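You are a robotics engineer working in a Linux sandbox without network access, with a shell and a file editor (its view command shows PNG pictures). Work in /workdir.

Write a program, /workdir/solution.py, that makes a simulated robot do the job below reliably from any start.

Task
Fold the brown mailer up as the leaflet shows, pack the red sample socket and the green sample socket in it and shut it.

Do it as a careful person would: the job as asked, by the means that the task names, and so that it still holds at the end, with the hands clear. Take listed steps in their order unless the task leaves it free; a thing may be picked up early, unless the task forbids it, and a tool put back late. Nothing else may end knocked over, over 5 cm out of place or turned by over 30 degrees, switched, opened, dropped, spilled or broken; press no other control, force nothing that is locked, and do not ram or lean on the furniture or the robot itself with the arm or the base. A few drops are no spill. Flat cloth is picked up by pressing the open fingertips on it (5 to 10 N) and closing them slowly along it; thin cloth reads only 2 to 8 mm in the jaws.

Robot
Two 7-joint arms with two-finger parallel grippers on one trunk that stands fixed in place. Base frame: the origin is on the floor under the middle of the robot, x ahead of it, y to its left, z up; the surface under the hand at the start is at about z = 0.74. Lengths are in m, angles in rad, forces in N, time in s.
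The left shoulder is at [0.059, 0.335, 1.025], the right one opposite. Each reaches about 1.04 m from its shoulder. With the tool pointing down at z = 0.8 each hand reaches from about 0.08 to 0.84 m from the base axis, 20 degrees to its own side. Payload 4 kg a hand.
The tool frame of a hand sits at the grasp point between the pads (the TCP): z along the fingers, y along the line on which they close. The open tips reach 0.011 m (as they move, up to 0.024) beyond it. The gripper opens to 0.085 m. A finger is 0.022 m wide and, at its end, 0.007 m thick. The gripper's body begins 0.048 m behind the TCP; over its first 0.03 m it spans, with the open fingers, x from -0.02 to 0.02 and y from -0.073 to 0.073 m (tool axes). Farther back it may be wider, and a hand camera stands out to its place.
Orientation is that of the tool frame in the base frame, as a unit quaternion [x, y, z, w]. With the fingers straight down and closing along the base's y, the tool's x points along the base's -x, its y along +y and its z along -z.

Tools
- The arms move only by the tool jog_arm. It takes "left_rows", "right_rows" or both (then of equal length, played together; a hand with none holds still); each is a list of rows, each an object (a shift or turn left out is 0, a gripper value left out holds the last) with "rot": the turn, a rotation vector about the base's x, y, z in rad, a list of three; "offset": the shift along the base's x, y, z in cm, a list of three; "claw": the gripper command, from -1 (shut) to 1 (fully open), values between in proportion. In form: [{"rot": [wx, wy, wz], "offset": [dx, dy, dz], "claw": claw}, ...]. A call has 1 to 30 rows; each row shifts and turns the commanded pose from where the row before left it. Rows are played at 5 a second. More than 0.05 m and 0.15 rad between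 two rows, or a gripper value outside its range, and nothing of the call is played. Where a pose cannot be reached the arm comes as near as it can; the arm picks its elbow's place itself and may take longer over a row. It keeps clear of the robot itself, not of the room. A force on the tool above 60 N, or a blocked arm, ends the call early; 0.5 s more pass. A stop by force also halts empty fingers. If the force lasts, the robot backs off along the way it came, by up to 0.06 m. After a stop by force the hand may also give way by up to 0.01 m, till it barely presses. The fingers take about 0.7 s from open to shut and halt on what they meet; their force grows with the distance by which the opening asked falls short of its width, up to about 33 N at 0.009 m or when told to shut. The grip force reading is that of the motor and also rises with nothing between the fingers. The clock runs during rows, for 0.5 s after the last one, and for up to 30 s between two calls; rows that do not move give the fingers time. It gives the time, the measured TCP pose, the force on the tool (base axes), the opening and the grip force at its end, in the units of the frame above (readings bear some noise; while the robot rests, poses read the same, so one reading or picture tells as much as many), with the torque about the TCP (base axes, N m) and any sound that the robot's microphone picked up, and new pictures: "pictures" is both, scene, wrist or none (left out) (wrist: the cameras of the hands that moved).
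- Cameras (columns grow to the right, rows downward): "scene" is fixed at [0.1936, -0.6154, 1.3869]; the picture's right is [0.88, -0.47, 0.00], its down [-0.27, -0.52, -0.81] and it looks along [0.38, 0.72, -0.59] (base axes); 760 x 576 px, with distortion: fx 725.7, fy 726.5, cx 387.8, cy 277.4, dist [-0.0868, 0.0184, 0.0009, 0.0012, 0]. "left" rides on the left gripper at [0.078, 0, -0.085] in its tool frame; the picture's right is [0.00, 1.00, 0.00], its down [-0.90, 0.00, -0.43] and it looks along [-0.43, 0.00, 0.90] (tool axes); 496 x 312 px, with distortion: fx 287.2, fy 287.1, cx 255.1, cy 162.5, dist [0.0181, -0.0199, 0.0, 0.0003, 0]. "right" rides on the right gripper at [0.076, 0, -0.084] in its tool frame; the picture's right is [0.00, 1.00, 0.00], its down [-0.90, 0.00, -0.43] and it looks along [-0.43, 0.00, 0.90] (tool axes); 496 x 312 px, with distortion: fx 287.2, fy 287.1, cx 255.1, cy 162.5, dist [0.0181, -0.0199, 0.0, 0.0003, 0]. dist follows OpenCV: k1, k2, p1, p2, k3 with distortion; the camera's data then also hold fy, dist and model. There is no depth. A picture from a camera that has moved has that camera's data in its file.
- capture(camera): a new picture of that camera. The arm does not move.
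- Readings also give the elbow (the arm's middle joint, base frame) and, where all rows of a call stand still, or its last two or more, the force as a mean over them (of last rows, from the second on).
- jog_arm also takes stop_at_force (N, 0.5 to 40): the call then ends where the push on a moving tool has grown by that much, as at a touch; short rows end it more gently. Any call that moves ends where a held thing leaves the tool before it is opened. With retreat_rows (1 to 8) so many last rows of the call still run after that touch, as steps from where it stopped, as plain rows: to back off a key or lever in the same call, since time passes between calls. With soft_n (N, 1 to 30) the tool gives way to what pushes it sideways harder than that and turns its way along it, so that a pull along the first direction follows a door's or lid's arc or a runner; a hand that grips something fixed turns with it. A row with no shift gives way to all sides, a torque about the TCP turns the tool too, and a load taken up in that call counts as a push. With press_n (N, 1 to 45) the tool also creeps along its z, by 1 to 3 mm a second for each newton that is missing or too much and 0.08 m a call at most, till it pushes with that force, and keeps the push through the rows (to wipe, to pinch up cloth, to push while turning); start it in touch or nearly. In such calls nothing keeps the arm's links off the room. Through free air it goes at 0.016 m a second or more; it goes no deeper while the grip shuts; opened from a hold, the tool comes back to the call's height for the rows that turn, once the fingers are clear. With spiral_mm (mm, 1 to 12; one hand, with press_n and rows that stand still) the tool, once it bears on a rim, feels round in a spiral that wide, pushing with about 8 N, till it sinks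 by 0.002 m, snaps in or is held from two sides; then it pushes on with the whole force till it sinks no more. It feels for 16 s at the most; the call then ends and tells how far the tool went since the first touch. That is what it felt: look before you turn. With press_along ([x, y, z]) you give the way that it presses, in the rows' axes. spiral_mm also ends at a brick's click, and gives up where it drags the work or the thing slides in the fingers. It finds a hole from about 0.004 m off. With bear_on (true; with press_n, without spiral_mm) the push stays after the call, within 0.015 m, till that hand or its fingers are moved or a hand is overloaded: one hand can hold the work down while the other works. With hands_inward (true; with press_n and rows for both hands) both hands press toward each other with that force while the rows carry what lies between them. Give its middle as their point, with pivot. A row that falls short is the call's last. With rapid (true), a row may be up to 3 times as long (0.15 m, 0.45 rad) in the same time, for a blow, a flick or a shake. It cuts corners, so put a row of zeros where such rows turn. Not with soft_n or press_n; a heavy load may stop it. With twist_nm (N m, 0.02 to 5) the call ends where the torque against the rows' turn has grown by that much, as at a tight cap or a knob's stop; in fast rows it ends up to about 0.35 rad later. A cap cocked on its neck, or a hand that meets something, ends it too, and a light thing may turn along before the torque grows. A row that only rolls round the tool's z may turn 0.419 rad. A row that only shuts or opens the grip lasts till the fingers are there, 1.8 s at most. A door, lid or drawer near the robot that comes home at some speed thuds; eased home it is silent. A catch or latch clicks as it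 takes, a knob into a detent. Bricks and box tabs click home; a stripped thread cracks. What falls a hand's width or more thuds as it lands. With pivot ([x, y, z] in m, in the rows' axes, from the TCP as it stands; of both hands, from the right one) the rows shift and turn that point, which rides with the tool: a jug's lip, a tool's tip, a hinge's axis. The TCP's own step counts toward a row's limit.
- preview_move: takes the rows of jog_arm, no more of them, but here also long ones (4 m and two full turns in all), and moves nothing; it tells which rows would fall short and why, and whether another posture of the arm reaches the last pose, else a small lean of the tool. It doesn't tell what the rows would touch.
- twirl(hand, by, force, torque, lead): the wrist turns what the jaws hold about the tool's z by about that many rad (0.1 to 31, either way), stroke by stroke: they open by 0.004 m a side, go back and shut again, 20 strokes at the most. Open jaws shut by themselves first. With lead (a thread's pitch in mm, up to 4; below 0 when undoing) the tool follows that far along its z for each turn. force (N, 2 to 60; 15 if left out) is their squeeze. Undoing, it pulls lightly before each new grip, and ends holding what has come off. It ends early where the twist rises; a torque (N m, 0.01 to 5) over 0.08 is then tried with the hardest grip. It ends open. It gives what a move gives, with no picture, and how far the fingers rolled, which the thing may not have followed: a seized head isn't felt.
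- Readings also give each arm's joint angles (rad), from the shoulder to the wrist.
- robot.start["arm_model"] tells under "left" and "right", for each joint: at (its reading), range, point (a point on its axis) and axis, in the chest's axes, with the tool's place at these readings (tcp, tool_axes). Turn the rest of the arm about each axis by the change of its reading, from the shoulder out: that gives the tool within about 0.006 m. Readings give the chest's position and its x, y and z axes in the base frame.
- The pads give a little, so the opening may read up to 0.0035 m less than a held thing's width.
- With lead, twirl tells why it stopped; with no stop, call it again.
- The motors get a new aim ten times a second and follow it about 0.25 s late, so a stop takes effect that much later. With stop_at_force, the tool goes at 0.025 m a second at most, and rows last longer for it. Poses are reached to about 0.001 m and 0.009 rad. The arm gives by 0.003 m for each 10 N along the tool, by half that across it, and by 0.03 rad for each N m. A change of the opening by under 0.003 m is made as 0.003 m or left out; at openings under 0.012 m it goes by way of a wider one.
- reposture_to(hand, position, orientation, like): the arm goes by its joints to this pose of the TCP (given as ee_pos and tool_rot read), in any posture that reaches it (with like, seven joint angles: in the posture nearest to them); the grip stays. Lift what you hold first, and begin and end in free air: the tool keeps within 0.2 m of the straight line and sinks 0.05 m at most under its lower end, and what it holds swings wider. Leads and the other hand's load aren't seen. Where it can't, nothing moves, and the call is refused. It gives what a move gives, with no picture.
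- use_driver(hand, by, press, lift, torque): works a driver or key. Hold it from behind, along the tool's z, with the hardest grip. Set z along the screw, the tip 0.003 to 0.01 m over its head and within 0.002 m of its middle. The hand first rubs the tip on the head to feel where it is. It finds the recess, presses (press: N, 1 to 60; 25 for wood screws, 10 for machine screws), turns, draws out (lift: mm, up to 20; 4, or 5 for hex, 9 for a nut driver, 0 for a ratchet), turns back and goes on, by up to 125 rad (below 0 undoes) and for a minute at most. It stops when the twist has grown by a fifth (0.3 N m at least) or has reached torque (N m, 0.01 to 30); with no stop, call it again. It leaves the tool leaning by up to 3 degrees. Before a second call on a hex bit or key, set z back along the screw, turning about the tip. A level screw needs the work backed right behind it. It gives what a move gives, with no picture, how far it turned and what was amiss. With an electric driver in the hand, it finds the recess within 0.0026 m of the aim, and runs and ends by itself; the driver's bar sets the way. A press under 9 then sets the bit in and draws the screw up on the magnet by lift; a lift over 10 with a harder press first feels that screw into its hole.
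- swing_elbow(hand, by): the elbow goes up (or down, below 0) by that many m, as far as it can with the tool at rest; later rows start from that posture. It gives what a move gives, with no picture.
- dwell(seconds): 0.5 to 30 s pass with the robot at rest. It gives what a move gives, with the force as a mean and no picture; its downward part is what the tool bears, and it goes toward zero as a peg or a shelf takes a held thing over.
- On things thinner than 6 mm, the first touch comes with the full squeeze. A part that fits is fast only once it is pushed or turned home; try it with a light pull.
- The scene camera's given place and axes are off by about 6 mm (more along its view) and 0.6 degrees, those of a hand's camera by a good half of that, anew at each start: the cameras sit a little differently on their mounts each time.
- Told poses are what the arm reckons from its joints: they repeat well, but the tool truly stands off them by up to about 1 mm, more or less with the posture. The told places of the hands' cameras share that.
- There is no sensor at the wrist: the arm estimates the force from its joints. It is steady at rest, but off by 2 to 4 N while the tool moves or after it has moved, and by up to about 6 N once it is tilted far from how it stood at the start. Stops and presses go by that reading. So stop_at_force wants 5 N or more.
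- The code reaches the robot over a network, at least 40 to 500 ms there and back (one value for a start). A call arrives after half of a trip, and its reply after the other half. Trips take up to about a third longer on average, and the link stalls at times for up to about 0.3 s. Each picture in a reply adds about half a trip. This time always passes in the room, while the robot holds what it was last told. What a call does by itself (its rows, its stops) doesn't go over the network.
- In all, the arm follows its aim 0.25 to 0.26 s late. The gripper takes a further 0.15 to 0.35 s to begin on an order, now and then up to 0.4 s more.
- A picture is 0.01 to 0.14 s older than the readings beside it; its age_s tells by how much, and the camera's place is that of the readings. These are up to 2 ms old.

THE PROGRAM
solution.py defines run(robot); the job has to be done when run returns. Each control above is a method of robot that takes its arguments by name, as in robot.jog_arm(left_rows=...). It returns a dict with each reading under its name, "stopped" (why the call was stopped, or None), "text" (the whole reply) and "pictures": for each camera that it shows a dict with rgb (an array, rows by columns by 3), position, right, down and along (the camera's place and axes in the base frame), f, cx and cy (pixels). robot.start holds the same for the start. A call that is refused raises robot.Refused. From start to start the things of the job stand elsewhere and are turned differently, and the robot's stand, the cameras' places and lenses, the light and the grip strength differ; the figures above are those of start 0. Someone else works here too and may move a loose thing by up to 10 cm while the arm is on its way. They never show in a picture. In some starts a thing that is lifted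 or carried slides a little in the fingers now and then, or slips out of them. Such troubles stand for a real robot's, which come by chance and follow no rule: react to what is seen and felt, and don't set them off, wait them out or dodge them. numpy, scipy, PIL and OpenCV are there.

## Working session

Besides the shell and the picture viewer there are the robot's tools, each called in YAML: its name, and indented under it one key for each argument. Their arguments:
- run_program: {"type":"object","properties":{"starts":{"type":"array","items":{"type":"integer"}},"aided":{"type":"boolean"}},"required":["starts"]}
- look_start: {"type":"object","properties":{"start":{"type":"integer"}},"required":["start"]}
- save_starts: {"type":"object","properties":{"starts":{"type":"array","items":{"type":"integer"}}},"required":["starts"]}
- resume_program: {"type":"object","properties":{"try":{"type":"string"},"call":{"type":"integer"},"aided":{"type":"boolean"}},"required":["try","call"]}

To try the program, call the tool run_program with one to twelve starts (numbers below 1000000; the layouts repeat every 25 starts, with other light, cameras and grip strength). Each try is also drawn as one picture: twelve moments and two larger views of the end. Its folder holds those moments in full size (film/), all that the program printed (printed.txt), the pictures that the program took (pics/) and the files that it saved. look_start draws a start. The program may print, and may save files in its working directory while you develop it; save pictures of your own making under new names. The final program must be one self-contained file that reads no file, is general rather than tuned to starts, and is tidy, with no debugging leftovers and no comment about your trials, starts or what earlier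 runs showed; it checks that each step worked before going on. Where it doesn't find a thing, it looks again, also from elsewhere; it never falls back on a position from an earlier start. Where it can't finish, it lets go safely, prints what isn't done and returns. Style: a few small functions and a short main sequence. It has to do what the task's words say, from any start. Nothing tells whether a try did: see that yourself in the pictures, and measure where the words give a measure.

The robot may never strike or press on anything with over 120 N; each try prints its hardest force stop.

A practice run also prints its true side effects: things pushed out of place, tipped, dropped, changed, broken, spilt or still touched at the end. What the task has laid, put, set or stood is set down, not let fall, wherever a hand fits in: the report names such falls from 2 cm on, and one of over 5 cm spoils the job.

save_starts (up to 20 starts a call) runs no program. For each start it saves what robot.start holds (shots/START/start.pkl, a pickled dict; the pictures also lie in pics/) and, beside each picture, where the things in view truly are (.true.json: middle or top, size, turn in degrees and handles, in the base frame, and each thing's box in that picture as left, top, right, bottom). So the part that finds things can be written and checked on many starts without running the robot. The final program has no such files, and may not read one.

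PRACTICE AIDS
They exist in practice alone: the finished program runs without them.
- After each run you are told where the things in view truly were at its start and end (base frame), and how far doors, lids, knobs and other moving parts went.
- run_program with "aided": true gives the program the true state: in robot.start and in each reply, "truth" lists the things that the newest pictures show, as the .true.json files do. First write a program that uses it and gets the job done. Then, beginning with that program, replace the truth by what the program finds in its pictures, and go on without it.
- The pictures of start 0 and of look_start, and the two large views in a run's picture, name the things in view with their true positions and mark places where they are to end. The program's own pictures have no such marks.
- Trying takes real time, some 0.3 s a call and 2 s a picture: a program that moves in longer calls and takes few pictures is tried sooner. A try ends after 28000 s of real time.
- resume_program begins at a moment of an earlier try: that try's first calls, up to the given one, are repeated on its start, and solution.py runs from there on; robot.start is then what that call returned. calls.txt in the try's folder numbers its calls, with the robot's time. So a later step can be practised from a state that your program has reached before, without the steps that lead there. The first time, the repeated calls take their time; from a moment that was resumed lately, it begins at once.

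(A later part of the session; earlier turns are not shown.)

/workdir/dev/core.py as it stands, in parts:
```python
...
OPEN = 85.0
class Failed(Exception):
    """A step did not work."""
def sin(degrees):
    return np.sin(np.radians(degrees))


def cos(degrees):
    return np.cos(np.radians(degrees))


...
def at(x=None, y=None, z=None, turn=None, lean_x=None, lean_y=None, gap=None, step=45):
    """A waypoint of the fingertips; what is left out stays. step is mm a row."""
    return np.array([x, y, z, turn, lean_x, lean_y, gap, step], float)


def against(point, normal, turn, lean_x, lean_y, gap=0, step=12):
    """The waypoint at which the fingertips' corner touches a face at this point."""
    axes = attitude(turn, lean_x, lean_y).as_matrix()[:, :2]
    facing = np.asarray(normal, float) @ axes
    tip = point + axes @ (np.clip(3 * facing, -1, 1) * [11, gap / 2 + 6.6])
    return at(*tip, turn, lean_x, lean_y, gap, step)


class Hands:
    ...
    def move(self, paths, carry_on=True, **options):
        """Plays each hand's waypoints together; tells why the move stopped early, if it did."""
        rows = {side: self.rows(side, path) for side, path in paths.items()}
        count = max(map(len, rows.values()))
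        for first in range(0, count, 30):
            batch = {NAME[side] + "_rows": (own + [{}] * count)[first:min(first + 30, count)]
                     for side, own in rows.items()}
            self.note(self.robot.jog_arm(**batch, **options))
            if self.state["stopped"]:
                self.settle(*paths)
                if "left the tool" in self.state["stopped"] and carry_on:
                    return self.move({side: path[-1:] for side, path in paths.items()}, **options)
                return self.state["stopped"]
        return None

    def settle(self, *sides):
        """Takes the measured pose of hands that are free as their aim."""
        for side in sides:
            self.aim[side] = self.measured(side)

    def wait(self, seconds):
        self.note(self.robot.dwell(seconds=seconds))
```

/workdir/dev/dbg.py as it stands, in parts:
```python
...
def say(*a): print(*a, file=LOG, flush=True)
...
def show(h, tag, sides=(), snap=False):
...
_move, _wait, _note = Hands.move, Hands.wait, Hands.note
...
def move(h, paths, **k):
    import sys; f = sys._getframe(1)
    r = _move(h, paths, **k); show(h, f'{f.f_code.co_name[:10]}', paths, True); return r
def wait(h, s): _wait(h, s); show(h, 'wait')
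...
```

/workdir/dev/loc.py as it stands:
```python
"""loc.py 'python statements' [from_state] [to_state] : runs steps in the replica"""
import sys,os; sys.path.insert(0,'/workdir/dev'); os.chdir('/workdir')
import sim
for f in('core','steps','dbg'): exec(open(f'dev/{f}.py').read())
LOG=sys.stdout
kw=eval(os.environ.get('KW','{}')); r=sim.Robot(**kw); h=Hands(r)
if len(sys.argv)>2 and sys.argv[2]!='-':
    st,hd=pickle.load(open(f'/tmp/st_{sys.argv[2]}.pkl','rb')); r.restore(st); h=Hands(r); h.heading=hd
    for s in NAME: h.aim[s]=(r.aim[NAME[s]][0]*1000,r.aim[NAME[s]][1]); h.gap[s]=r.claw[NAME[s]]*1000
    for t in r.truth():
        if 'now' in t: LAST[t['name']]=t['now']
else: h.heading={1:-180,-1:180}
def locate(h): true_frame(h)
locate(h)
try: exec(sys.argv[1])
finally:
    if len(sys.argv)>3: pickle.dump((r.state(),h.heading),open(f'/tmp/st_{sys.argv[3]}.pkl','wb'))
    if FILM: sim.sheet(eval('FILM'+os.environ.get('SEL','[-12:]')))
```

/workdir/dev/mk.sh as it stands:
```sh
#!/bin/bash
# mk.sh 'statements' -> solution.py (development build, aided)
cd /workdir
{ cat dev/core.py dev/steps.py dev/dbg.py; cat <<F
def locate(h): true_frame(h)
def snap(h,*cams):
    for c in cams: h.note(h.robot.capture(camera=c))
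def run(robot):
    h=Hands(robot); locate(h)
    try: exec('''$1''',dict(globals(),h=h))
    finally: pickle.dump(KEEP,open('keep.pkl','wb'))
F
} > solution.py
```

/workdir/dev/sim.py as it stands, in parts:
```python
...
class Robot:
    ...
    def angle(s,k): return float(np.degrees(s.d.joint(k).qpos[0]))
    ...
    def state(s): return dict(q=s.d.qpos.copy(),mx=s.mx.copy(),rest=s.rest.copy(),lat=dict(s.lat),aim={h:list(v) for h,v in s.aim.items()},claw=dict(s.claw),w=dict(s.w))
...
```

```bash
cd /workdir
python3 - <<'E'
s=open('dev/core.py').read()
s=s.replace("""            if self.state["stopped"]:
""","""            if "out of reach" in self.state["text"]:
                self.settle(*paths)
                raise Failed("a hand cannot reach its place")
            if self.state["stopped"]:
""")
open('dev/core.py','w').write(s)
s=open('dev/dbg.py').read()
s=s.replace("""    r = _move(h, paths, **k); show(h, f'{f.f_code.co_name[:10]}', paths, True); return r""","""    try: return _move(h, paths, **k)
    finally: show(h, f'{f.f_code.co_name[5:13]}', paths, True)""")
open('dev/dbg.py','w').write(s)
s=open('dev/mk.sh').read()
s=s.replace("    finally:","    except Failed as e: say('FAILED',e)\n    finally:")
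open('dev/mk.sh','w').write(s)
E
cat > dev/steps.py <<'E'


# ---------------------------------------------------------------- folding

X, Y, Z = np.eye(3)
HALF_X, HALF_Y = 54.0, 93.3


class Crease:
    """A panel that points along `flat` from a point on its crease and folds toward `toward`."""

    def __init__(self, point, flat, toward):
        self.point, self.flat, self.toward = np.array(point, float), flat, toward

    def along(self, angle):
        return self.flat * cos(angle) + self.toward * sin(angle)

    def face(self, angle, reach, turn, lean_x, lean_y, gap=0, step=14):
        """The fingertips against the panel's outside."""
        normal = self.along(angle - 90)
        return against(self.point + reach * self.along(angle) + 1.5 * normal, normal, turn, lean_x, lean_y, gap, step)

    def edge(self, angle, reach, squeeze, turn, under=2.0, lean_x=0, lean_y=0):
        """The fingers' side against the panel's cut edge, their tips by `under` below it."""
        corner = self.point + reach * self.along(angle) - squeeze * self.along(angle / 2) - under * Z
        return against(corner, self.flat, turn, lean_x, lean_y, step=14)


def between(angle, table):
    """Reads the rows {angle: values} of a table at any angle."""
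    return [np.interp(angle, list(table), column) for column in zip(*table.values())]


def press_on(x, y, turn, lean_x, lean_y, gap, depth=12, top=3.0):
    """Waypoints that set the fingertips on a level face and press on it."""
    touch = against(np.array([x, y, top]), Z, turn, lean_x, lean_y, gap)
    return [at(touch[0], touch[1], touch[2] + 100, turn, lean_x, lean_y, gap),
            at(z=touch[2] + 8), at(z=touch[2] - depth, step=8)]


def above(waypoint, height=110):
    return [at(*waypoint[:2], waypoint[2] + height, *waypoint[3:7]), at(z=waypoint[2] + 10)]


def pry_up(hands, side, crease, reach, squeeze, angle, turn):
    """Drags a flat panel up by its cut edge and lets it spring back to a slant."""
    hands.move({side: [at(z=-2, step=6), at(*crease.edge(0, reach, squeeze, turn)[:2], -3, step=6)]})
    hands.move({side: [crease.edge(a, reach, squeeze, turn) for a in np.linspace(0, angle, 5)[1:]]})
    hands.move({side: [crease.edge(angle * 0.6, reach, -3, turn), crease.edge(angle * 0.25, reach, -10, turn),
                       crease.edge(0, reach, -10, turn, under=0)]})


def fold_front_wall(hands, side):
    wall = Crease((-HALF_X, 20, 1.5), -X, Z)
    hands.move({side: above(wall.edge(0, 78, 0, -180)), -side: press_on(20, 0, 0, 38, 0, OPEN, 13)})
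    pry_up(hands, side, wall, 69, 9, 42, -180)
    hands.move({side: [wall.face(6, 80, -180, -18, 0), wall.face(8, 64, -180, -18, 0)]
                + [wall.face(a, 57, -180, -30, 0) for a in range(20, 141, 15)]})
    hands.wait(5)
    hands.move({side: [wall.face(a, 57, -180, -30, 0) for a in (110, 80)] + [at(-90, z=100)]})
    hands.move({-side: [at(z=30, step=10), at(z=110)]})


def fold_back_wall(hands, side):
    """`side` lifts by the root of its wing, the other hand holds."""
    wall = Crease((HALF_X, 106, 1.5), X, Z)

    def wing(angle, squeeze=None):
        tight, under, lean_y = between(angle, {6: (5, 15, 0), 30: (5, 14, 22), 55: (0, 18, 30), 100: (0, 20, 30)})
        return wall.edge(angle, 160, tight if squeeze is None else squeeze, -160, under, 0, lean_y)

    hands.move({side: [at(120, 130, 150)], -side: [at(-70, 100, 150)]})
    hands.move({side: above(wall.edge(0, 171, 0, -160)), -side: press_on(-5, -10, -180, -10, 0, OPEN)})
    pry_up(hands, side, wall, 160, 6, 32, -160)
    hands.move({side: [wing(a) for a in (6, 14, 22, 30, 42, 55, 70, 88)]})
    hands.move({side: [wing(70), wing(55), wing(40, -8)]})
    hands.move({-side: [at(z=100, step=25)] + press_on(0, 200, -90, 0, 27, 60)})
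    top = Crease((HALF_X, -20, 1.5), X, Z)
    hands.move({side: [wing(a, 0) for a in (42, 55, 70, 85, 100)] + [at(28, 60, 205, lean_y=15, step=25)]})
    hands.move({side: [top.face(a, 220, -160, 0, 0, step=25) for a in np.linspace(108, 149, 4)]})
    hands.wait(5)
    hands.move({side: [top.face(a, 220, -160, 0, 0, step=25) for a in (130, 110, 92, 76)] + [at(120, 200, 240)]})
    hands.move({-side: [at(z=30, step=10), at(z=110)]})


def fold_ears(hands, side):
    back, front = Crease((58, 90, 0), Y, -X), Crease((-55, 90, 0), Y, X)

    def push(ear, angle, table):
        height, lean_x, lean_y = between(angle, table)
        return ear.face(angle, 41, -180, lean_x, lean_y) + np.r_[0, 0, height, np.zeros(5)]

    rear = {0: (50, 3, 50), 55: (44, -4, 50), 100: (16, -10, 38), 145: (14, -16, 35)}
    fore = {0: (38, 5, 10), 55: (38, 5, 30), 100: (14, 6, 38), 145: (11, 10, 38)}
    hands.move({side: [at(84, 185, 150, -180, 3, 50, 0)], -side: press_on(2, 45, -180, 0, 0, OPEN)})
    hands.move({side: [at(z=80), at(84, 132, 50), at(50, 132, 48, step=10)]})
    hands.move({side: [push(back, a, rear) for a in np.linspace(45, 146, 8)]})
    hands.wait(5)
    hands.move({side: [push(back, a, rear) for a in (120, 95, 70)] + [at(y=165, z=40)]})
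    hands.move({side: [at(-85, 165, 40, lean_x=5, lean_y=10), at(-85, 124, 38)],
                -side: [at(z=12, step=10), at(-34), at(z=-9, step=8)]})
    hands.move({side: [push(front, a, fore) for a in np.linspace(0, 146, 10)]})
    hands.wait(5)
    hands.move({side: [push(front, a, fore) for a in (120, 95, 70)] + [at(y=150, z=40)]})
    hands.move({side: [at(0, 200, 120)], -side: [at(z=12, step=10), at(-15, z=100), at(-10, 200)]})


def roll_side_wall(hands, side):
    flap = Crease((0, HALF_Y, 1.5), Y, Z)

    def end(angle):
        squeeze, under, lean_y = between(angle, {8: (4, 18, 0), 30: (3, 16, 5), 55: (0, 14, 25), 90: (0, 14, 25)})
        return flap.edge(angle, 143, squeeze, -180, under, 0, lean_y)

    hands.move({side: above(flap.edge(0, 152, 0, -180)), -side: press_on(-4, 50, -180, 0, 20, 0)})
    pry_up(hands, side, flap, 143, 4, 45, -180)
    hands.move({side: [flap.face(6, 160, -180, 0, 10), flap.face(8, 136, -180, 0, 12)]
                + [flap.face(a, 130, -180, 0, np.interp(a, [10, 60, 90], [12, 32, 32])) for a in range(20, 91, 14)]})
    hands.move({side: [at(0, 75, 122, lean_y=20, step=10)]})
    hands.move({side: [at(0, 55, 105, lean_y=10, step=10)]})
    hands.move({side: [at(0, 42, 80, lean_y=8, step=10)]})
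    hands.move({-side: [at(y=65, z=50, step=25), at(y=200, z=200)]})
    hands.move({side: [at(0, 42 + 30, 76, lean_y=0, gap=60, step=10)]})
    hands.move({side: [at(z=55, step=8)]})
    hands.move({side: [at(z=32, step=8)]})
    hands.move({side: [at(y=82, gap=36, step=5)]})
    hands.move({side: [at(y=90, gap=16, step=5)]})
    hands.move({side: [at(y=90, gap=4, step=5)]})
    hands.wait(1)
    hands.move({side: [at(gap=30), at(z=100)]})
E
python3 dev/loc.py "fold_back_wall(h,LEFT)" front back; python3 dev/loc.py "fold_ears(h,LEFT); locate(h); fold_ears(h,RIGHT)" back e2
```

```text
#1 back_wal t=2 l(120,130,150) F(0,0,0) r(-70,100,150) F(0,-0,0) M(-0,0,1|-0,0)  
#2 back_wal t=8 l(238,104,9) F(0,0,0) r(1,-10,5) F(-2,-0,35) o87.0 M(0,-0,1|-0,0)  
#3 p t=9 l(225,104,0) F(8,0,9) M(0,-0,1|0,0)  
#4 p t=11 l(202,104,83) F(8,1,3) M(-0,-0,1|0,0) back=25 Lwing=4 lid=11  
#5 p t=13 l(237,104,2) F(0,0,0) M(-0,-0,1|0,0) back=6 Lwing=-0 lid=-1  
#6 back_wal t=18 l(73,104,143) F(2,-1,-0) M(-0,0,1|0,0) back=85 Lwing=4 lid=5  L.aplate>Llidwing:6N
#7 back_wal t=21 l(197,104,93) F(0,0,0) M(-0,0,1|0,0) back=40 Lwing=-0 lid=-0  L.aplate>Llidwing:2N
#8 back_wal t=27 r(0,189,8) F(6,3,17) M(0,0,1|0,0)  
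#9 back_wal t=31 l(29,60,205) F(1,6,5) M(-18,2,26|5,10) back=92 lid=5 Rinner=3 Router=2 Rwalltop=4  L.aplate>Llidwing:2N L.coupler~tuckflap:6
#10 back_wal t=34 l(-122,-19,116) F(0,-0,1) M(-18,4,1|5,0) back=104 lid=59 Rinner=1 Router=-0 Rwalltop=-1 flap=3  L.link~tuckflap:7 R.cam~Rlidwing:5 L.knuckle~tuckflap:8
#11 wait t=39 M(-19,4,2|5,0)  
#12 back_wal t=43 l(120,200,240) F(0,0,0) M(-18,4,2|5,0) back=59 lid=35 flap=0  
#13 back_wal t=45 r(-0,190,110) F(0,-0,0) M(-18,4,1|5,0)  
#1 ears t=5 l(84,185,150) F(0,0,0) r(2,45,3) F(-0,0,35) M(-0,-0,1|0,0)  
#2 ears t=7 l(52,133,58) F(4,9,24) o-2.4 M(-0,-0,1|0,0) back=80 Lbe=15 lid=16 flap=-2  L.knuckle~Llidwing:8 R.wrist~tuckflap:-0 R.box~lid:-0 R.wrist~lid:5
#3 ears t=8 l(37,127,62) F(2,2,7) M(-0,-0,1|0,0) back=77 Lbe=30 lid=20 force 60 N R.box>lid:1N R.wrist~lid:5 R.wrist~tuckflap:-0 L.coupler~Llidwing:7
#4 wait t=13 M(-0,-0,1|0,0)  R.wrist>tuckflap:0N R.wrist~lid:6 R.box~lid:2
#5 ears t=14 l(23,118,64) F(1,2,5) M(-0,-1,1|0,0) Lbe=44 force 60 N R.wrist>tuckflap:0N R.wrist~lid:5 R.box~lid:0
#6 ears t=16 l(-86,124,36) F(0,0,0) r(-34,45,3) F(0,-0,35) M(-0,-1,1|0,0) back=59 Lbe=22 lid=35 flap=0  R.wrist~lid:7 R.wrist~tuckflap:-0 R.box~lid:3 R.link~front:6 R.link~Rfrontear:6 R.coupler~front:7 R.coupler~Rfrontear:7
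#7 ears t=19 l(-18,64,8) F(7,11,15) M(-0,-1,1|0,0) Lfe=139  L.bplate>Lfrontear:4N R.blink>Rfrontear:3N R.alink>front:1N R.blink>front:1N R.coupler~front:0 R.coupler~Rfrontear:0 R.palm~front:0 R.knuckle~front:5 R.knuckle~Rfrontear:5 L.knuckle~Lfrontear:7
#8 wait t=24 M(-0,-1,1|0,0) Lfe=141  R.link~front:6 R.coupler~front:7 R.link~Rfrontear:6 R.coupler~Rfrontear:7
#9 ears t=26 l(-29,150,38) F(0,0,0) M(-0,-1,1|0,0) Lfe=82  L.bplate>Lfrontear:1N R.link~front:5 R.coupler~front:6 R.link~Rfrontear:5 R.coupler~Rfrontear:6 R.palm~front:7 L.knuckle~Lfrontear:7
#10 ears t=29 l(-1,200,118) F(0,0,0) r(-10,200,100) F(0,-0,0) M(-0,-1,1|0,0)  R.link~front:6 R.link~Rfrontear:6 R.coupler~Rfrontear:7 R.coupler~front:7
#11 ears t=32 r(84,185,150) F(0,-0,0) l(1,45,3) F(-1,-1,40) M(-2,-0,1|1,0) Lfe=75  L.link~Lfrontear:-0 L.knuckle~Lfrontear:2 L.coupler~Lfrontear:2
#12 ears t=34 r(52,133,58) F(4,9,23) o-2.3 M(-2,0,1|1,0) back=79 lid=17 Rbe=17  L.box>lid:1N L.link~Lfrontear:-0 L.knuckle~Lfrontear:2 L.coupler~Lfrontear:2 L.wrist~tuckflap:-0 L.wrist~lid:5
#13 ears t=35 r(37,128,61) F(2,2,7) M(-2,0,1|1,0) back=76 lid=21 Rbe=30 force 60 N L.box>lid:3N L.wrist~lid:5 L.wrist~tuckflap:-0 L.link~Lfrontear:-0 L.knuckle~Lfrontear:2 L.coupler~Lfrontear:2
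#14 wait t=40 M(-2,0,1|1,0) lid=23  L.wrist~lid:6 L.wrist~tuckflap:-0 L.box~lid:2 L.link~Lfrontear:-0 L.knuckle~Lfrontear:2 L.coupler~Lfrontear:2
#15 ears t=40 r(24,120,63) F(1,2,6) M(-2,0,1|1,0) Rbe=42 force 60 N L.wrist>tuckflap:0N L.wrist~lid:5 L.box~lid:-0 L.link~Lfrontear:-0 L.knuckle~Lfrontear:2 L.coupler~Lfrontear:2
#16 ears t=42 r(-86,124,36) F(0,-0,0) l(-35,45,3) F(0,0,41) M(-22,4,1|8,0) back=59 lid=35 Rbe=21  L.link~Lfrontear:-0 L.knuckle~Lfrontear:-0 L.coupler~Lfrontear:2
#17 ears t=46 r(-18,64,8) F(7,10,16) M(-22,5,1|8,0) Rfe=126  L.aknuckle>Lfrontear:7N R.aplate>Rfrontear:5N L.acoupler>Lfrontear:3N L.link~Lfrontear:-0 R.knuckle~Rfrontear:7
#18 wait t=51 M(-22,5,1|8,0) Rfe=128  L.link~Lfrontear:-0 L.knuckle~Lfrontear:1 L.coupler~Lfrontear:2
#19 ears t=53 r(-29,150,38) F(0,-0,0) M(-23,5,1|8,0) front=69 Lfe=81 Rfe=75  R.aplate>Rfrontear:14N L.aplate>Lfrontear:9N L.link~Lfrontear:-0 L.knuckle~Lfrontear:0 L.coupler~Lfrontear:1
#20 ears t=55 r(-1,200,118) F(0,-0,0) l(-11,200,98) F(0,0,0) M(-25,4,1|10,0) front=81  L.aplate>Lfrontear:7N L.link~Lfrontear:0 L.knuckle~Lfrontear:4 L.coupler~Lfrontear:7 L.box~tuckflap:0
```

```bash
cd /workdir && ls && cat dev/core.py
```

```text
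dev
log.txt
pics
runs
shots
solution.py
start0
v
import cv2
import numpy as np
from scipy.optimize import least_squares
from scipy.spatial.transform import Rotation

LEFT, RIGHT = 1, -1
NAME = {LEFT: "left", RIGHT: "right"}
FIELDS = ("x", "y", "z", "turn", "lean_x", "lean_y", "gap")
OPEN = 85.0


class Failed(Exception):
    """A step did not work."""


def sin(degrees):
    return np.sin(np.radians(degrees))


def cos(degrees):
    return np.cos(np.radians(degrees))


def spin(degrees):
    return Rotation.from_euler("z", degrees, degrees=True)


def attitude(turn, lean_x, lean_y):
    """Fingers down, the camera's side turned from x, the wrist leaning toward x and y."""
    lean = Rotation.from_rotvec([-lean_y, lean_x, 0], degrees=True)
    return lean * spin(turn) * Rotation.from_quat([1, 0, 0, 0])


def finger_length(gap):
    """How far the fingertips stand beyond the TCP at this opening."""
    return np.sqrt(57.5 ** 2 - (gap / 2 - 5.5) ** 2) - 33


def at(x=None, y=None, z=None, turn=None, lean_x=None, lean_y=None, gap=None, step=45):
    """A waypoint of the fingertips; what is left out stays. step is mm a row."""
    return np.array([x, y, z, turn, lean_x, lean_y, gap, step], float)


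def against(point, normal, turn, lean_x, lean_y, gap=0, step=12):
    """The waypoint at which the fingertips' corner touches a face at this point."""
    axes = attitude(turn, lean_x, lean_y).as_matrix()[:, :2]
    facing = np.asarray(normal, float) @ axes
    tip = point + axes @ (np.clip(3 * facing, -1, 1) * [11, gap / 2 + 6.6])
    return at(*tip, turn, lean_x, lean_y, gap, step)


class Hands:
    """Moves both hands in the mailer's frame, with y counted toward each hand's own side."""

    def __init__(self, robot):
        self.robot = robot
        self.state = dict(robot.start)
        self.origin = np.array([400.0, 0.0, 740.0])
        self.yaw = 0.0
        self.heard = ""
        self.gap = {side: self.opening(side) for side in NAME}
        self.aim = {side: self.measured(side) for side in NAME}
        self.heading = {side: -side * np.degrees(self.state[NAME[side] + "_joint angles"][6]) for side in NAME}

    def measured(self, side):
        return (np.array(self.state[NAME[side] + "_ee_pos"]) * 1000,
                Rotation.from_quat(self.state[NAME[side] + "_tool_rot"]))

    def opening(self, side):
        return self.state[NAME[side] + "_opening"] * 1000

    def force(self, side):
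        return spin(-self.yaw).apply(self.state[NAME[side] + "_ft_force"]) * [1, side, 1]

    def to_base(self, side, pose):
        x, y, z, turn, lean_x, lean_y, gap = pose
        tool = spin(self.yaw) * attitude(side * turn, lean_x, side * lean_y)
        tip = self.origin + spin(self.yaw).apply([x, side * y, z])
        return tip - tool.apply([0, 0, finger_length(gap)]), tool

    def from_base(self, side, tcp, tool, gap):
        x, y, z = spin(-self.yaw).apply(tcp + tool.apply([0, 0, finger_length(gap)]) - self.origin)
        tool = spin(-self.yaw) * tool
        up = tool.apply([0, 0, -1])
        lean_x, lean_y = np.degrees(up[:2] / np.sinc(np.arccos(np.clip(up[2], -1, 1)) / np.pi))
        turn = (attitude(0, lean_x, lean_y).inv() * tool).as_rotvec(degrees=True)[2]
        last = self.heading[side] - self.yaw
        turn = last + (-turn - last + 180) % 360 - 180
        return np.array([x, side * y, z, side * turn, lean_x, side * lean_y, gap])

    def tip(self, side):
        return self.from_base(side, *self.measured(side), self.opening(side))

    def rows(self, side, path):
        pose = self.from_base(side, *self.aim[side], self.gap[side])
        tcp, tool = self.aim[side]
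        rows = []
        for waypoint in path:
            goal = np.where(np.isnan(waypoint[:7]), pose, waypoint[:7])
            change = goal - pose
            swing = np.linalg.norm(change[4:6]) + abs(change[3])
            count = int(np.ceil(max(np.linalg.norm(change[:3]) / waypoint[7], swing / 8.3, abs(change[6]) / 20, 1)))
            for i in range(1, count + 1):
                next_tcp, next_tool = self.to_base(side, pose + change * i / count)
                rows.append({"offset": list((next_tcp - tcp) / 10),
                             "rot": list((next_tool * tool.inv()).as_rotvec()),
                             "claw": float(np.clip((pose[6] + change[6] * i / count) / OPEN * 2 - 1, -1, 1))})
                tcp, tool = next_tcp, next_tool
            pose = goal
        self.aim[side], self.gap[side] = (tcp, tool), pose[6]
        self.heading[side] = side * pose[3] + self.yaw
        return rows

    def note(self, reply):
        self.state.update(reply)
        self.heard += reply["text"]

    def move(self, paths, carry_on=True, **options):
        """Plays each hand's waypoints together; tells why the move stopped early, if it did."""
        rows = {side: self.rows(side, path) for side, path in paths.items()}
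        count = max(map(len, rows.values()))
        for first in range(0, count, 30):
            batch = {NAME[side] + "_rows": (own + [{}] * count)[first:min(first + 30, count)]
                     for side, own in rows.items()}
            self.note(self.robot.jog_arm(**batch, **options))
            if "out of reach" in self.state["text"]:
                self.settle(*paths)
                raise Failed("a hand cannot reach its place")
            if self.state["stopped"]:
                self.settle(*paths)
                if "left the tool" in self.state["stopped"] and carry_on:
                    return self.move({side: path[-1:] for side, path in paths.items()}, **options)
                return self.state["stopped"]
        return None

    def settle(self, *sides):
        """Takes the measured pose of hands that are free as their aim."""
        for side in sides:
            self.aim[side] = self.measured(side)

    def wait(self, seconds):
        self.note(self.robot.dwell(seconds=seconds))
```

```bash
cd /workdir && cat dev/steps.py && cat dev/dbg.py && cat dev/mk.sh && cat dev/lg.sh && cat dev/loc.py
```

```text
# ---------------------------------------------------------------- folding

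X, Y, Z = np.eye(3)
HALF_X, HALF_Y = 54.0, 93.3


class Crease:
    """A panel that points along `flat` from a point on its crease and folds toward `toward`."""

    def __init__(self, point, flat, toward):
        self.point, self.flat, self.toward = np.array(point, float), flat, toward

    def along(self, angle):
        return self.flat * cos(angle) + self.toward * sin(angle)

    def face(self, angle, reach, turn, lean_x, lean_y, gap=0, step=14):
        """The fingertips against the panel's outside."""
        normal = self.along(angle - 90)
        return against(self.point + reach * self.along(angle) + 1.5 * normal, normal, turn, lean_x, lean_y, gap, step)

    def edge(self, angle, reach, squeeze, turn, under=2.0, lean_x=0, lean_y=0):
        """The fingers' side against the panel's cut edge, their tips by `under` below it."""
        corner = self.point + reach * self.along(angle) - squeeze * self.along(angle / 2) - under * Z
        return against(corner, self.flat, turn, lean_x, lean_y, step=14)


def between(angle, table):
    """Reads the rows {angle: values} of a table at any angle."""
    return [np.interp(angle, list(table), column) for column in zip(*table.values())]


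def press_on(x, y, turn, lean_x, lean_y, gap, depth=12, top=3.0):
    """Waypoints that set the fingertips on a level face and press on it."""
    touch = against(np.array([x, y, top]), Z, turn, lean_x, lean_y, gap)
    return [at(touch[0], touch[1], touch[2] + 100, turn, lean_x, lean_y, gap),
            at(z=touch[2] + 8), at(z=touch[2] - depth, step=8)]


def above(waypoint, height=110):
    return [at(*waypoint[:2], waypoint[2] + height, *waypoint[3:7]), at(z=waypoint[2] + 10)]


def pry_up(hands, side, crease, reach, squeeze, angle, turn):
    """Drags a flat panel up by its cut edge and lets it spring back to a slant."""
    hands.move({side: [at(z=-2, step=6), at(*crease.edge(0, reach, squeeze, turn)[:2], -3, step=6)]})
    hands.move({side: [crease.edge(a, reach, squeeze, turn) for a in np.linspace(0, angle, 5)[1:]]})
    hands.move({side: [crease.edge(angle * 0.6, reach, -3, turn), crease.edge(angle * 0.25, reach, -10, turn),
                       crease.edge(0, reach, -10, turn, under=0)]})


def fold_front_wall(hands, side):
    wall = Crease((-HALF_X, 20, 1.5), -X, Z)
    hands.move({side: above(wall.edge(0, 78, 0, -180)), -side: press_on(20, 0, 0, 38, 0, OPEN, 13)})
    pry_up(hands, side, wall, 69, 9, 42, -180)
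    hands.move({side: [wall.face(6, 80, -180, -18, 0), wall.face(8, 64, -180, -18, 0)]
                + [wall.face(a, 57, -180, -30, 0) for a in range(20, 141, 15)]})
    hands.wait(5)
    hands.move({side: [wall.face(a, 57, -180, -30, 0) for a in (110, 80)] + [at(-90, z=100)]})
    hands.move({-side: [at(z=30, step=10), at(z=110)]})


def fold_back_wall(hands, side):
    """`side` lifts by the root of its wing, the other hand holds."""
    wall = Crease((HALF_X, 106, 1.5), X, Z)

    def wing(angle, squeeze=None):
        tight, under, lean_y = between(angle, {6: (5, 15, 0), 30: (5, 14, 22), 55: (0, 18, 30), 100: (0, 20, 30)})
        return wall.edge(angle, 160, tight if squeeze is None else squeeze, -160, under, 0, lean_y)

    hands.move({side: [at(120, 130, 150)], -side: [at(-70, 100, 150)]})
    hands.move({side: above(wall.edge(0, 171, 0, -160)), -side: press_on(-5, -10, -180, -10, 0, OPEN)})
    pry_up(hands, side, wall, 160, 6, 32, -160)
    hands.move({side: [wing(a) for a in (6, 14, 22, 30, 42, 55, 70, 88)]})
    hands.move({side: [wing(70), wing(55), wing(40, -8)]})
    hands.move({-side: [at(z=100, step=25)] + press_on(0, 200, -90, 0, 27, 60)})
    top = Crease((HALF_X, -20, 1.5), X, Z)
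    hands.move({side: [wing(a, 0) for a in (42, 55, 70, 85, 100)] + [at(28, 60, 205, lean_y=15, step=25)]})
    hands.move({side: [top.face(a, 220, -160, 0, 0, step=25) for a in np.linspace(108, 149, 4)]})
    hands.wait(5)
    hands.move({side: [top.face(a, 220, -160, 0, 0, step=25) for a in (130, 110, 92, 76)] + [at(120, 200, 240)]})
    hands.move({-side: [at(z=30, step=10), at(z=110)]})


def fold_ears(hands, side):
    back, front = Crease((58, 90, 0), Y, -X), Crease((-55, 90, 0), Y, X)

    def push(ear, angle, table):
        height, lean_x, lean_y = between(angle, table)
        return ear.face(angle, 41, -180, lean_x, lean_y) + np.r_[0, 0, height, np.zeros(5)]

    rear = {0: (50, 3, 50), 55: (44, -4, 50), 100: (16, -10, 38), 145: (14, -16, 35)}
    fore = {0: (38, 5, 10), 55: (38, 5, 30), 100: (14, 6, 38), 145: (11, 10, 38)}
    hands.move({side: [at(84, 185, 150, -180, 3, 50, 0)], -side: press_on(2, 45, -180, 0, 0, OPEN)})
    hands.move({side: [at(z=80), at(84, 132, 50), at(50, 132, 48, step=10)]})
    hands.move({side: [push(back, a, rear) for a in np.linspace(45, 146, 8)]})
    hands.wait(5)
    hands.move({side: [push(back, a, rear) for a in (120, 95, 70)] + [at(y=165, z=40)]})
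    hands.move({side: [at(-85, 165, 40, lean_x=5, lean_y=10), at(-85, 124, 38)],
                -side: [at(z=12, step=10), at(-34), at(z=-9, step=8)]})
    hands.move({side: [push(front, a, fore) for a in np.linspace(0, 146, 10)]})
    hands.wait(5)
    hands.move({side: [push(front, a, fore) for a in (120, 95, 70)] + [at(y=150, z=40)]})
    hands.move({side: [at(0, 200, 120)], -side: [at(z=12, step=10), at(-15, z=100), at(-10, 200)]})


def roll_side_wall(hands, side):
    flap = Crease((0, HALF_Y, 1.5), Y, Z)

    def end(angle):
        squeeze, under, lean_y = between(angle, {8: (4, 18, 0), 30: (3, 16, 5), 55: (0, 14, 25), 90: (0, 14, 25)})
        return flap.edge(angle, 143, squeeze, -180, under, 0, lean_y)

    hands.move({side: above(flap.edge(0, 152, 0, -180)), -side: press_on(-4, 50, -180, 0, 20, 0)})
    pry_up(hands, side, flap, 143, 4, 45, -180)
    hands.move({side: [flap.face(6, 160, -180, 0, 10), flap.face(8, 136, -180, 0, 12)]
                + [flap.face(a, 130, -180, 0, np.interp(a, [10, 60, 90], [12, 32, 32])) for a in range(20, 91, 14)]})
    hands.move({side: [at(0, 75, 122, lean_y=20, step=10)]})
    hands.move({side: [at(0, 55, 105, lean_y=10, step=10)]})
    hands.move({side: [at(0, 42, 80, lean_y=8, step=10)]})
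    hands.move({-side: [at(y=65, z=50, step=25), at(y=200, z=200)]})
    hands.move({side: [at(0, 42 + 30, 76, lean_y=0, gap=60, step=10)]})
    hands.move({side: [at(z=55, step=8)]})
    hands.move({side: [at(z=32, step=8)]})
    hands.move({side: [at(y=82, gap=36, step=5)]})
    hands.move({side: [at(y=90, gap=16, step=5)]})
    hands.move({side: [at(y=90, gap=4, step=5)]})
    hands.wait(1)
    hands.move({side: [at(gap=30), at(z=100)]})


# ---- development only ----
import pickle
np.set_printoptions(suppress=True, precision=1, linewidth=200)
LOG = open('log.txt', 'w'); KEEP = []; FILM = []; NCALL = [0]; VIEW = [(200, 30)]
def say(*a): print(*a, file=LOG, flush=True)
def truth(h, name):
    for t in h.state.get('truth', []):
        if t['name'] == name: return t
def true_frame(h):
    t = truth(h, 'brown mailer')
    if t: h.origin[:2] = np.array(t['centre'][:2]) * 1000; h.yaw = (t['yaw'] + 180) % 180 - 90
def short(n): return n.replace('left ', 'L').replace('right ', 'R').replace(' wall', '').replace('lid wing','wing').replace('front ear','fe').replace('back ear','be').replace('tuck ','').replace(' ', '')
def show(h, tag, sides=(), snap=False):
    t = f"#{NCALL[0]} {tag} t={h.state['clock']:.0f}"
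    for s in sides:
        t += f" {NAME[s][0]}({','.join('%.0f' % v for v in h.tip(s)[:3])}) F({','.join('%.0f' % v for v in h.force(s))})"
        if abs(h.opening(s) - h.gap[s]) > 2: t += f" o{h.opening(s):.1f}"
    for x in sorted(h.state.get('truth', []), key=lambda x: x['name']):
        n = x['name']
        if n == 'brown mailer':
            d = spin(-h.yaw).apply(np.array(x['centre']) * 1000 - h.origin)
            t += f" M({d[0]:.0f},{d[1]:.0f},{d[2]:.0f}|{(x['yaw'] + 180 - h.yaw) % 180 - 90:.0f},{x['tilt']})"
        elif n.startswith('brown mailer') and 'now' in x and abs(x['now'] - LAST.get(n, 0)) > 1.9:
            t += f" {short(n[13:])}={x['now']:.0f}"; LAST[n] = x['now']
    extra = [l for l in h.state['text'].split('\n') if l and not l.startswith(('clock', 'left_', 'right_', 'chest', 'left joints', 'right joints'))]
    t += ' ' + ' | '.join(extra)[:200]
    if 'sim' in globals():
        t += ' ' + h.robot.contacts()
        if snap: FILM.append(h.robot.draw(*VIEW[0])); cv2.putText(FILM[-1], tag, (4, 16), 0, .5, (0, 0, 255), 1)
    say(t)
LAST = {}
_move, _wait, _note = Hands.move, Hands.wait, Hands.note
def note(h, reply):
    NCALL[0] += 1; _note(h, reply)
    if reply.get('pictures'): KEEP.append((NCALL[0], dict(h.state), h.origin.copy(), h.yaw))
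def move(h, paths, **k):
    import sys; f = sys._getframe(1)
    try: return _move(h, paths, **k)
    finally: show(h, f'{f.f_code.co_name[5:13]}', paths, True)
def wait(h, s): _wait(h, s); show(h, 'wait')
Hands.move, Hands.wait, Hands.note = move, wait, note
#!/bin/bash
# mk.sh 'statements' -> solution.py (development build, aided)
cd /workdir
{ cat dev/core.py dev/steps.py dev/dbg.py; cat <<F
def locate(h): true_frame(h)
def snap(h,*cams):
    for c in cams: h.note(h.robot.capture(camera=c))
def run(robot):
    h=Hands(robot); locate(h)
    try: exec('''$1''',dict(globals(),h=h))
    except Failed as e: say('FAILED',e)
    finally: pickle.dump(KEEP,open('keep.pkl','wb'))
F
} > solution.py
cut -c1-${1:-200} $(ls -d /workdir/runs/* | tail -1)/log.txt
"""loc.py 'python statements' [from_state] [to_state] : runs steps in the replica"""
import sys,os; sys.path.insert(0,'/workdir/dev'); os.chdir('/workdir')
import sim
for f in('core','steps','dbg'): exec(open(f'dev/{f}.py').read())
LOG=sys.stdout
kw=eval(os.environ.get('KW','{}')); r=sim.Robot(**kw); h=Hands(r)
if len(sys.argv)>2 and sys.argv[2]!='-':
    st,hd=pickle.load(open(f'/tmp/st_{sys.argv[2]}.pkl','rb')); r.restore(st); h=Hands(r); h.heading=hd
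    for s in NAME: h.aim[s]=(r.aim[NAME[s]][0]*1000,r.aim[NAME[s]][1]); h.gap[s]=r.claw[NAME[s]]*1000
    for t in r.truth():
        if 'now' in t: LAST[t['name']]=t['now']
else: h.heading={1:-180,-1:180}
def locate(h): true_frame(h)
locate(h)
try: exec(sys.argv[1])
finally:
    if len(sys.argv)>3: pickle.dump((r.state(),h.heading),open(f'/tmp/st_{sys.argv[3]}.pkl','wb'))
    if FILM: sim.sheet(eval('FILM'+os.environ.get('SEL','[-12:]')))
```

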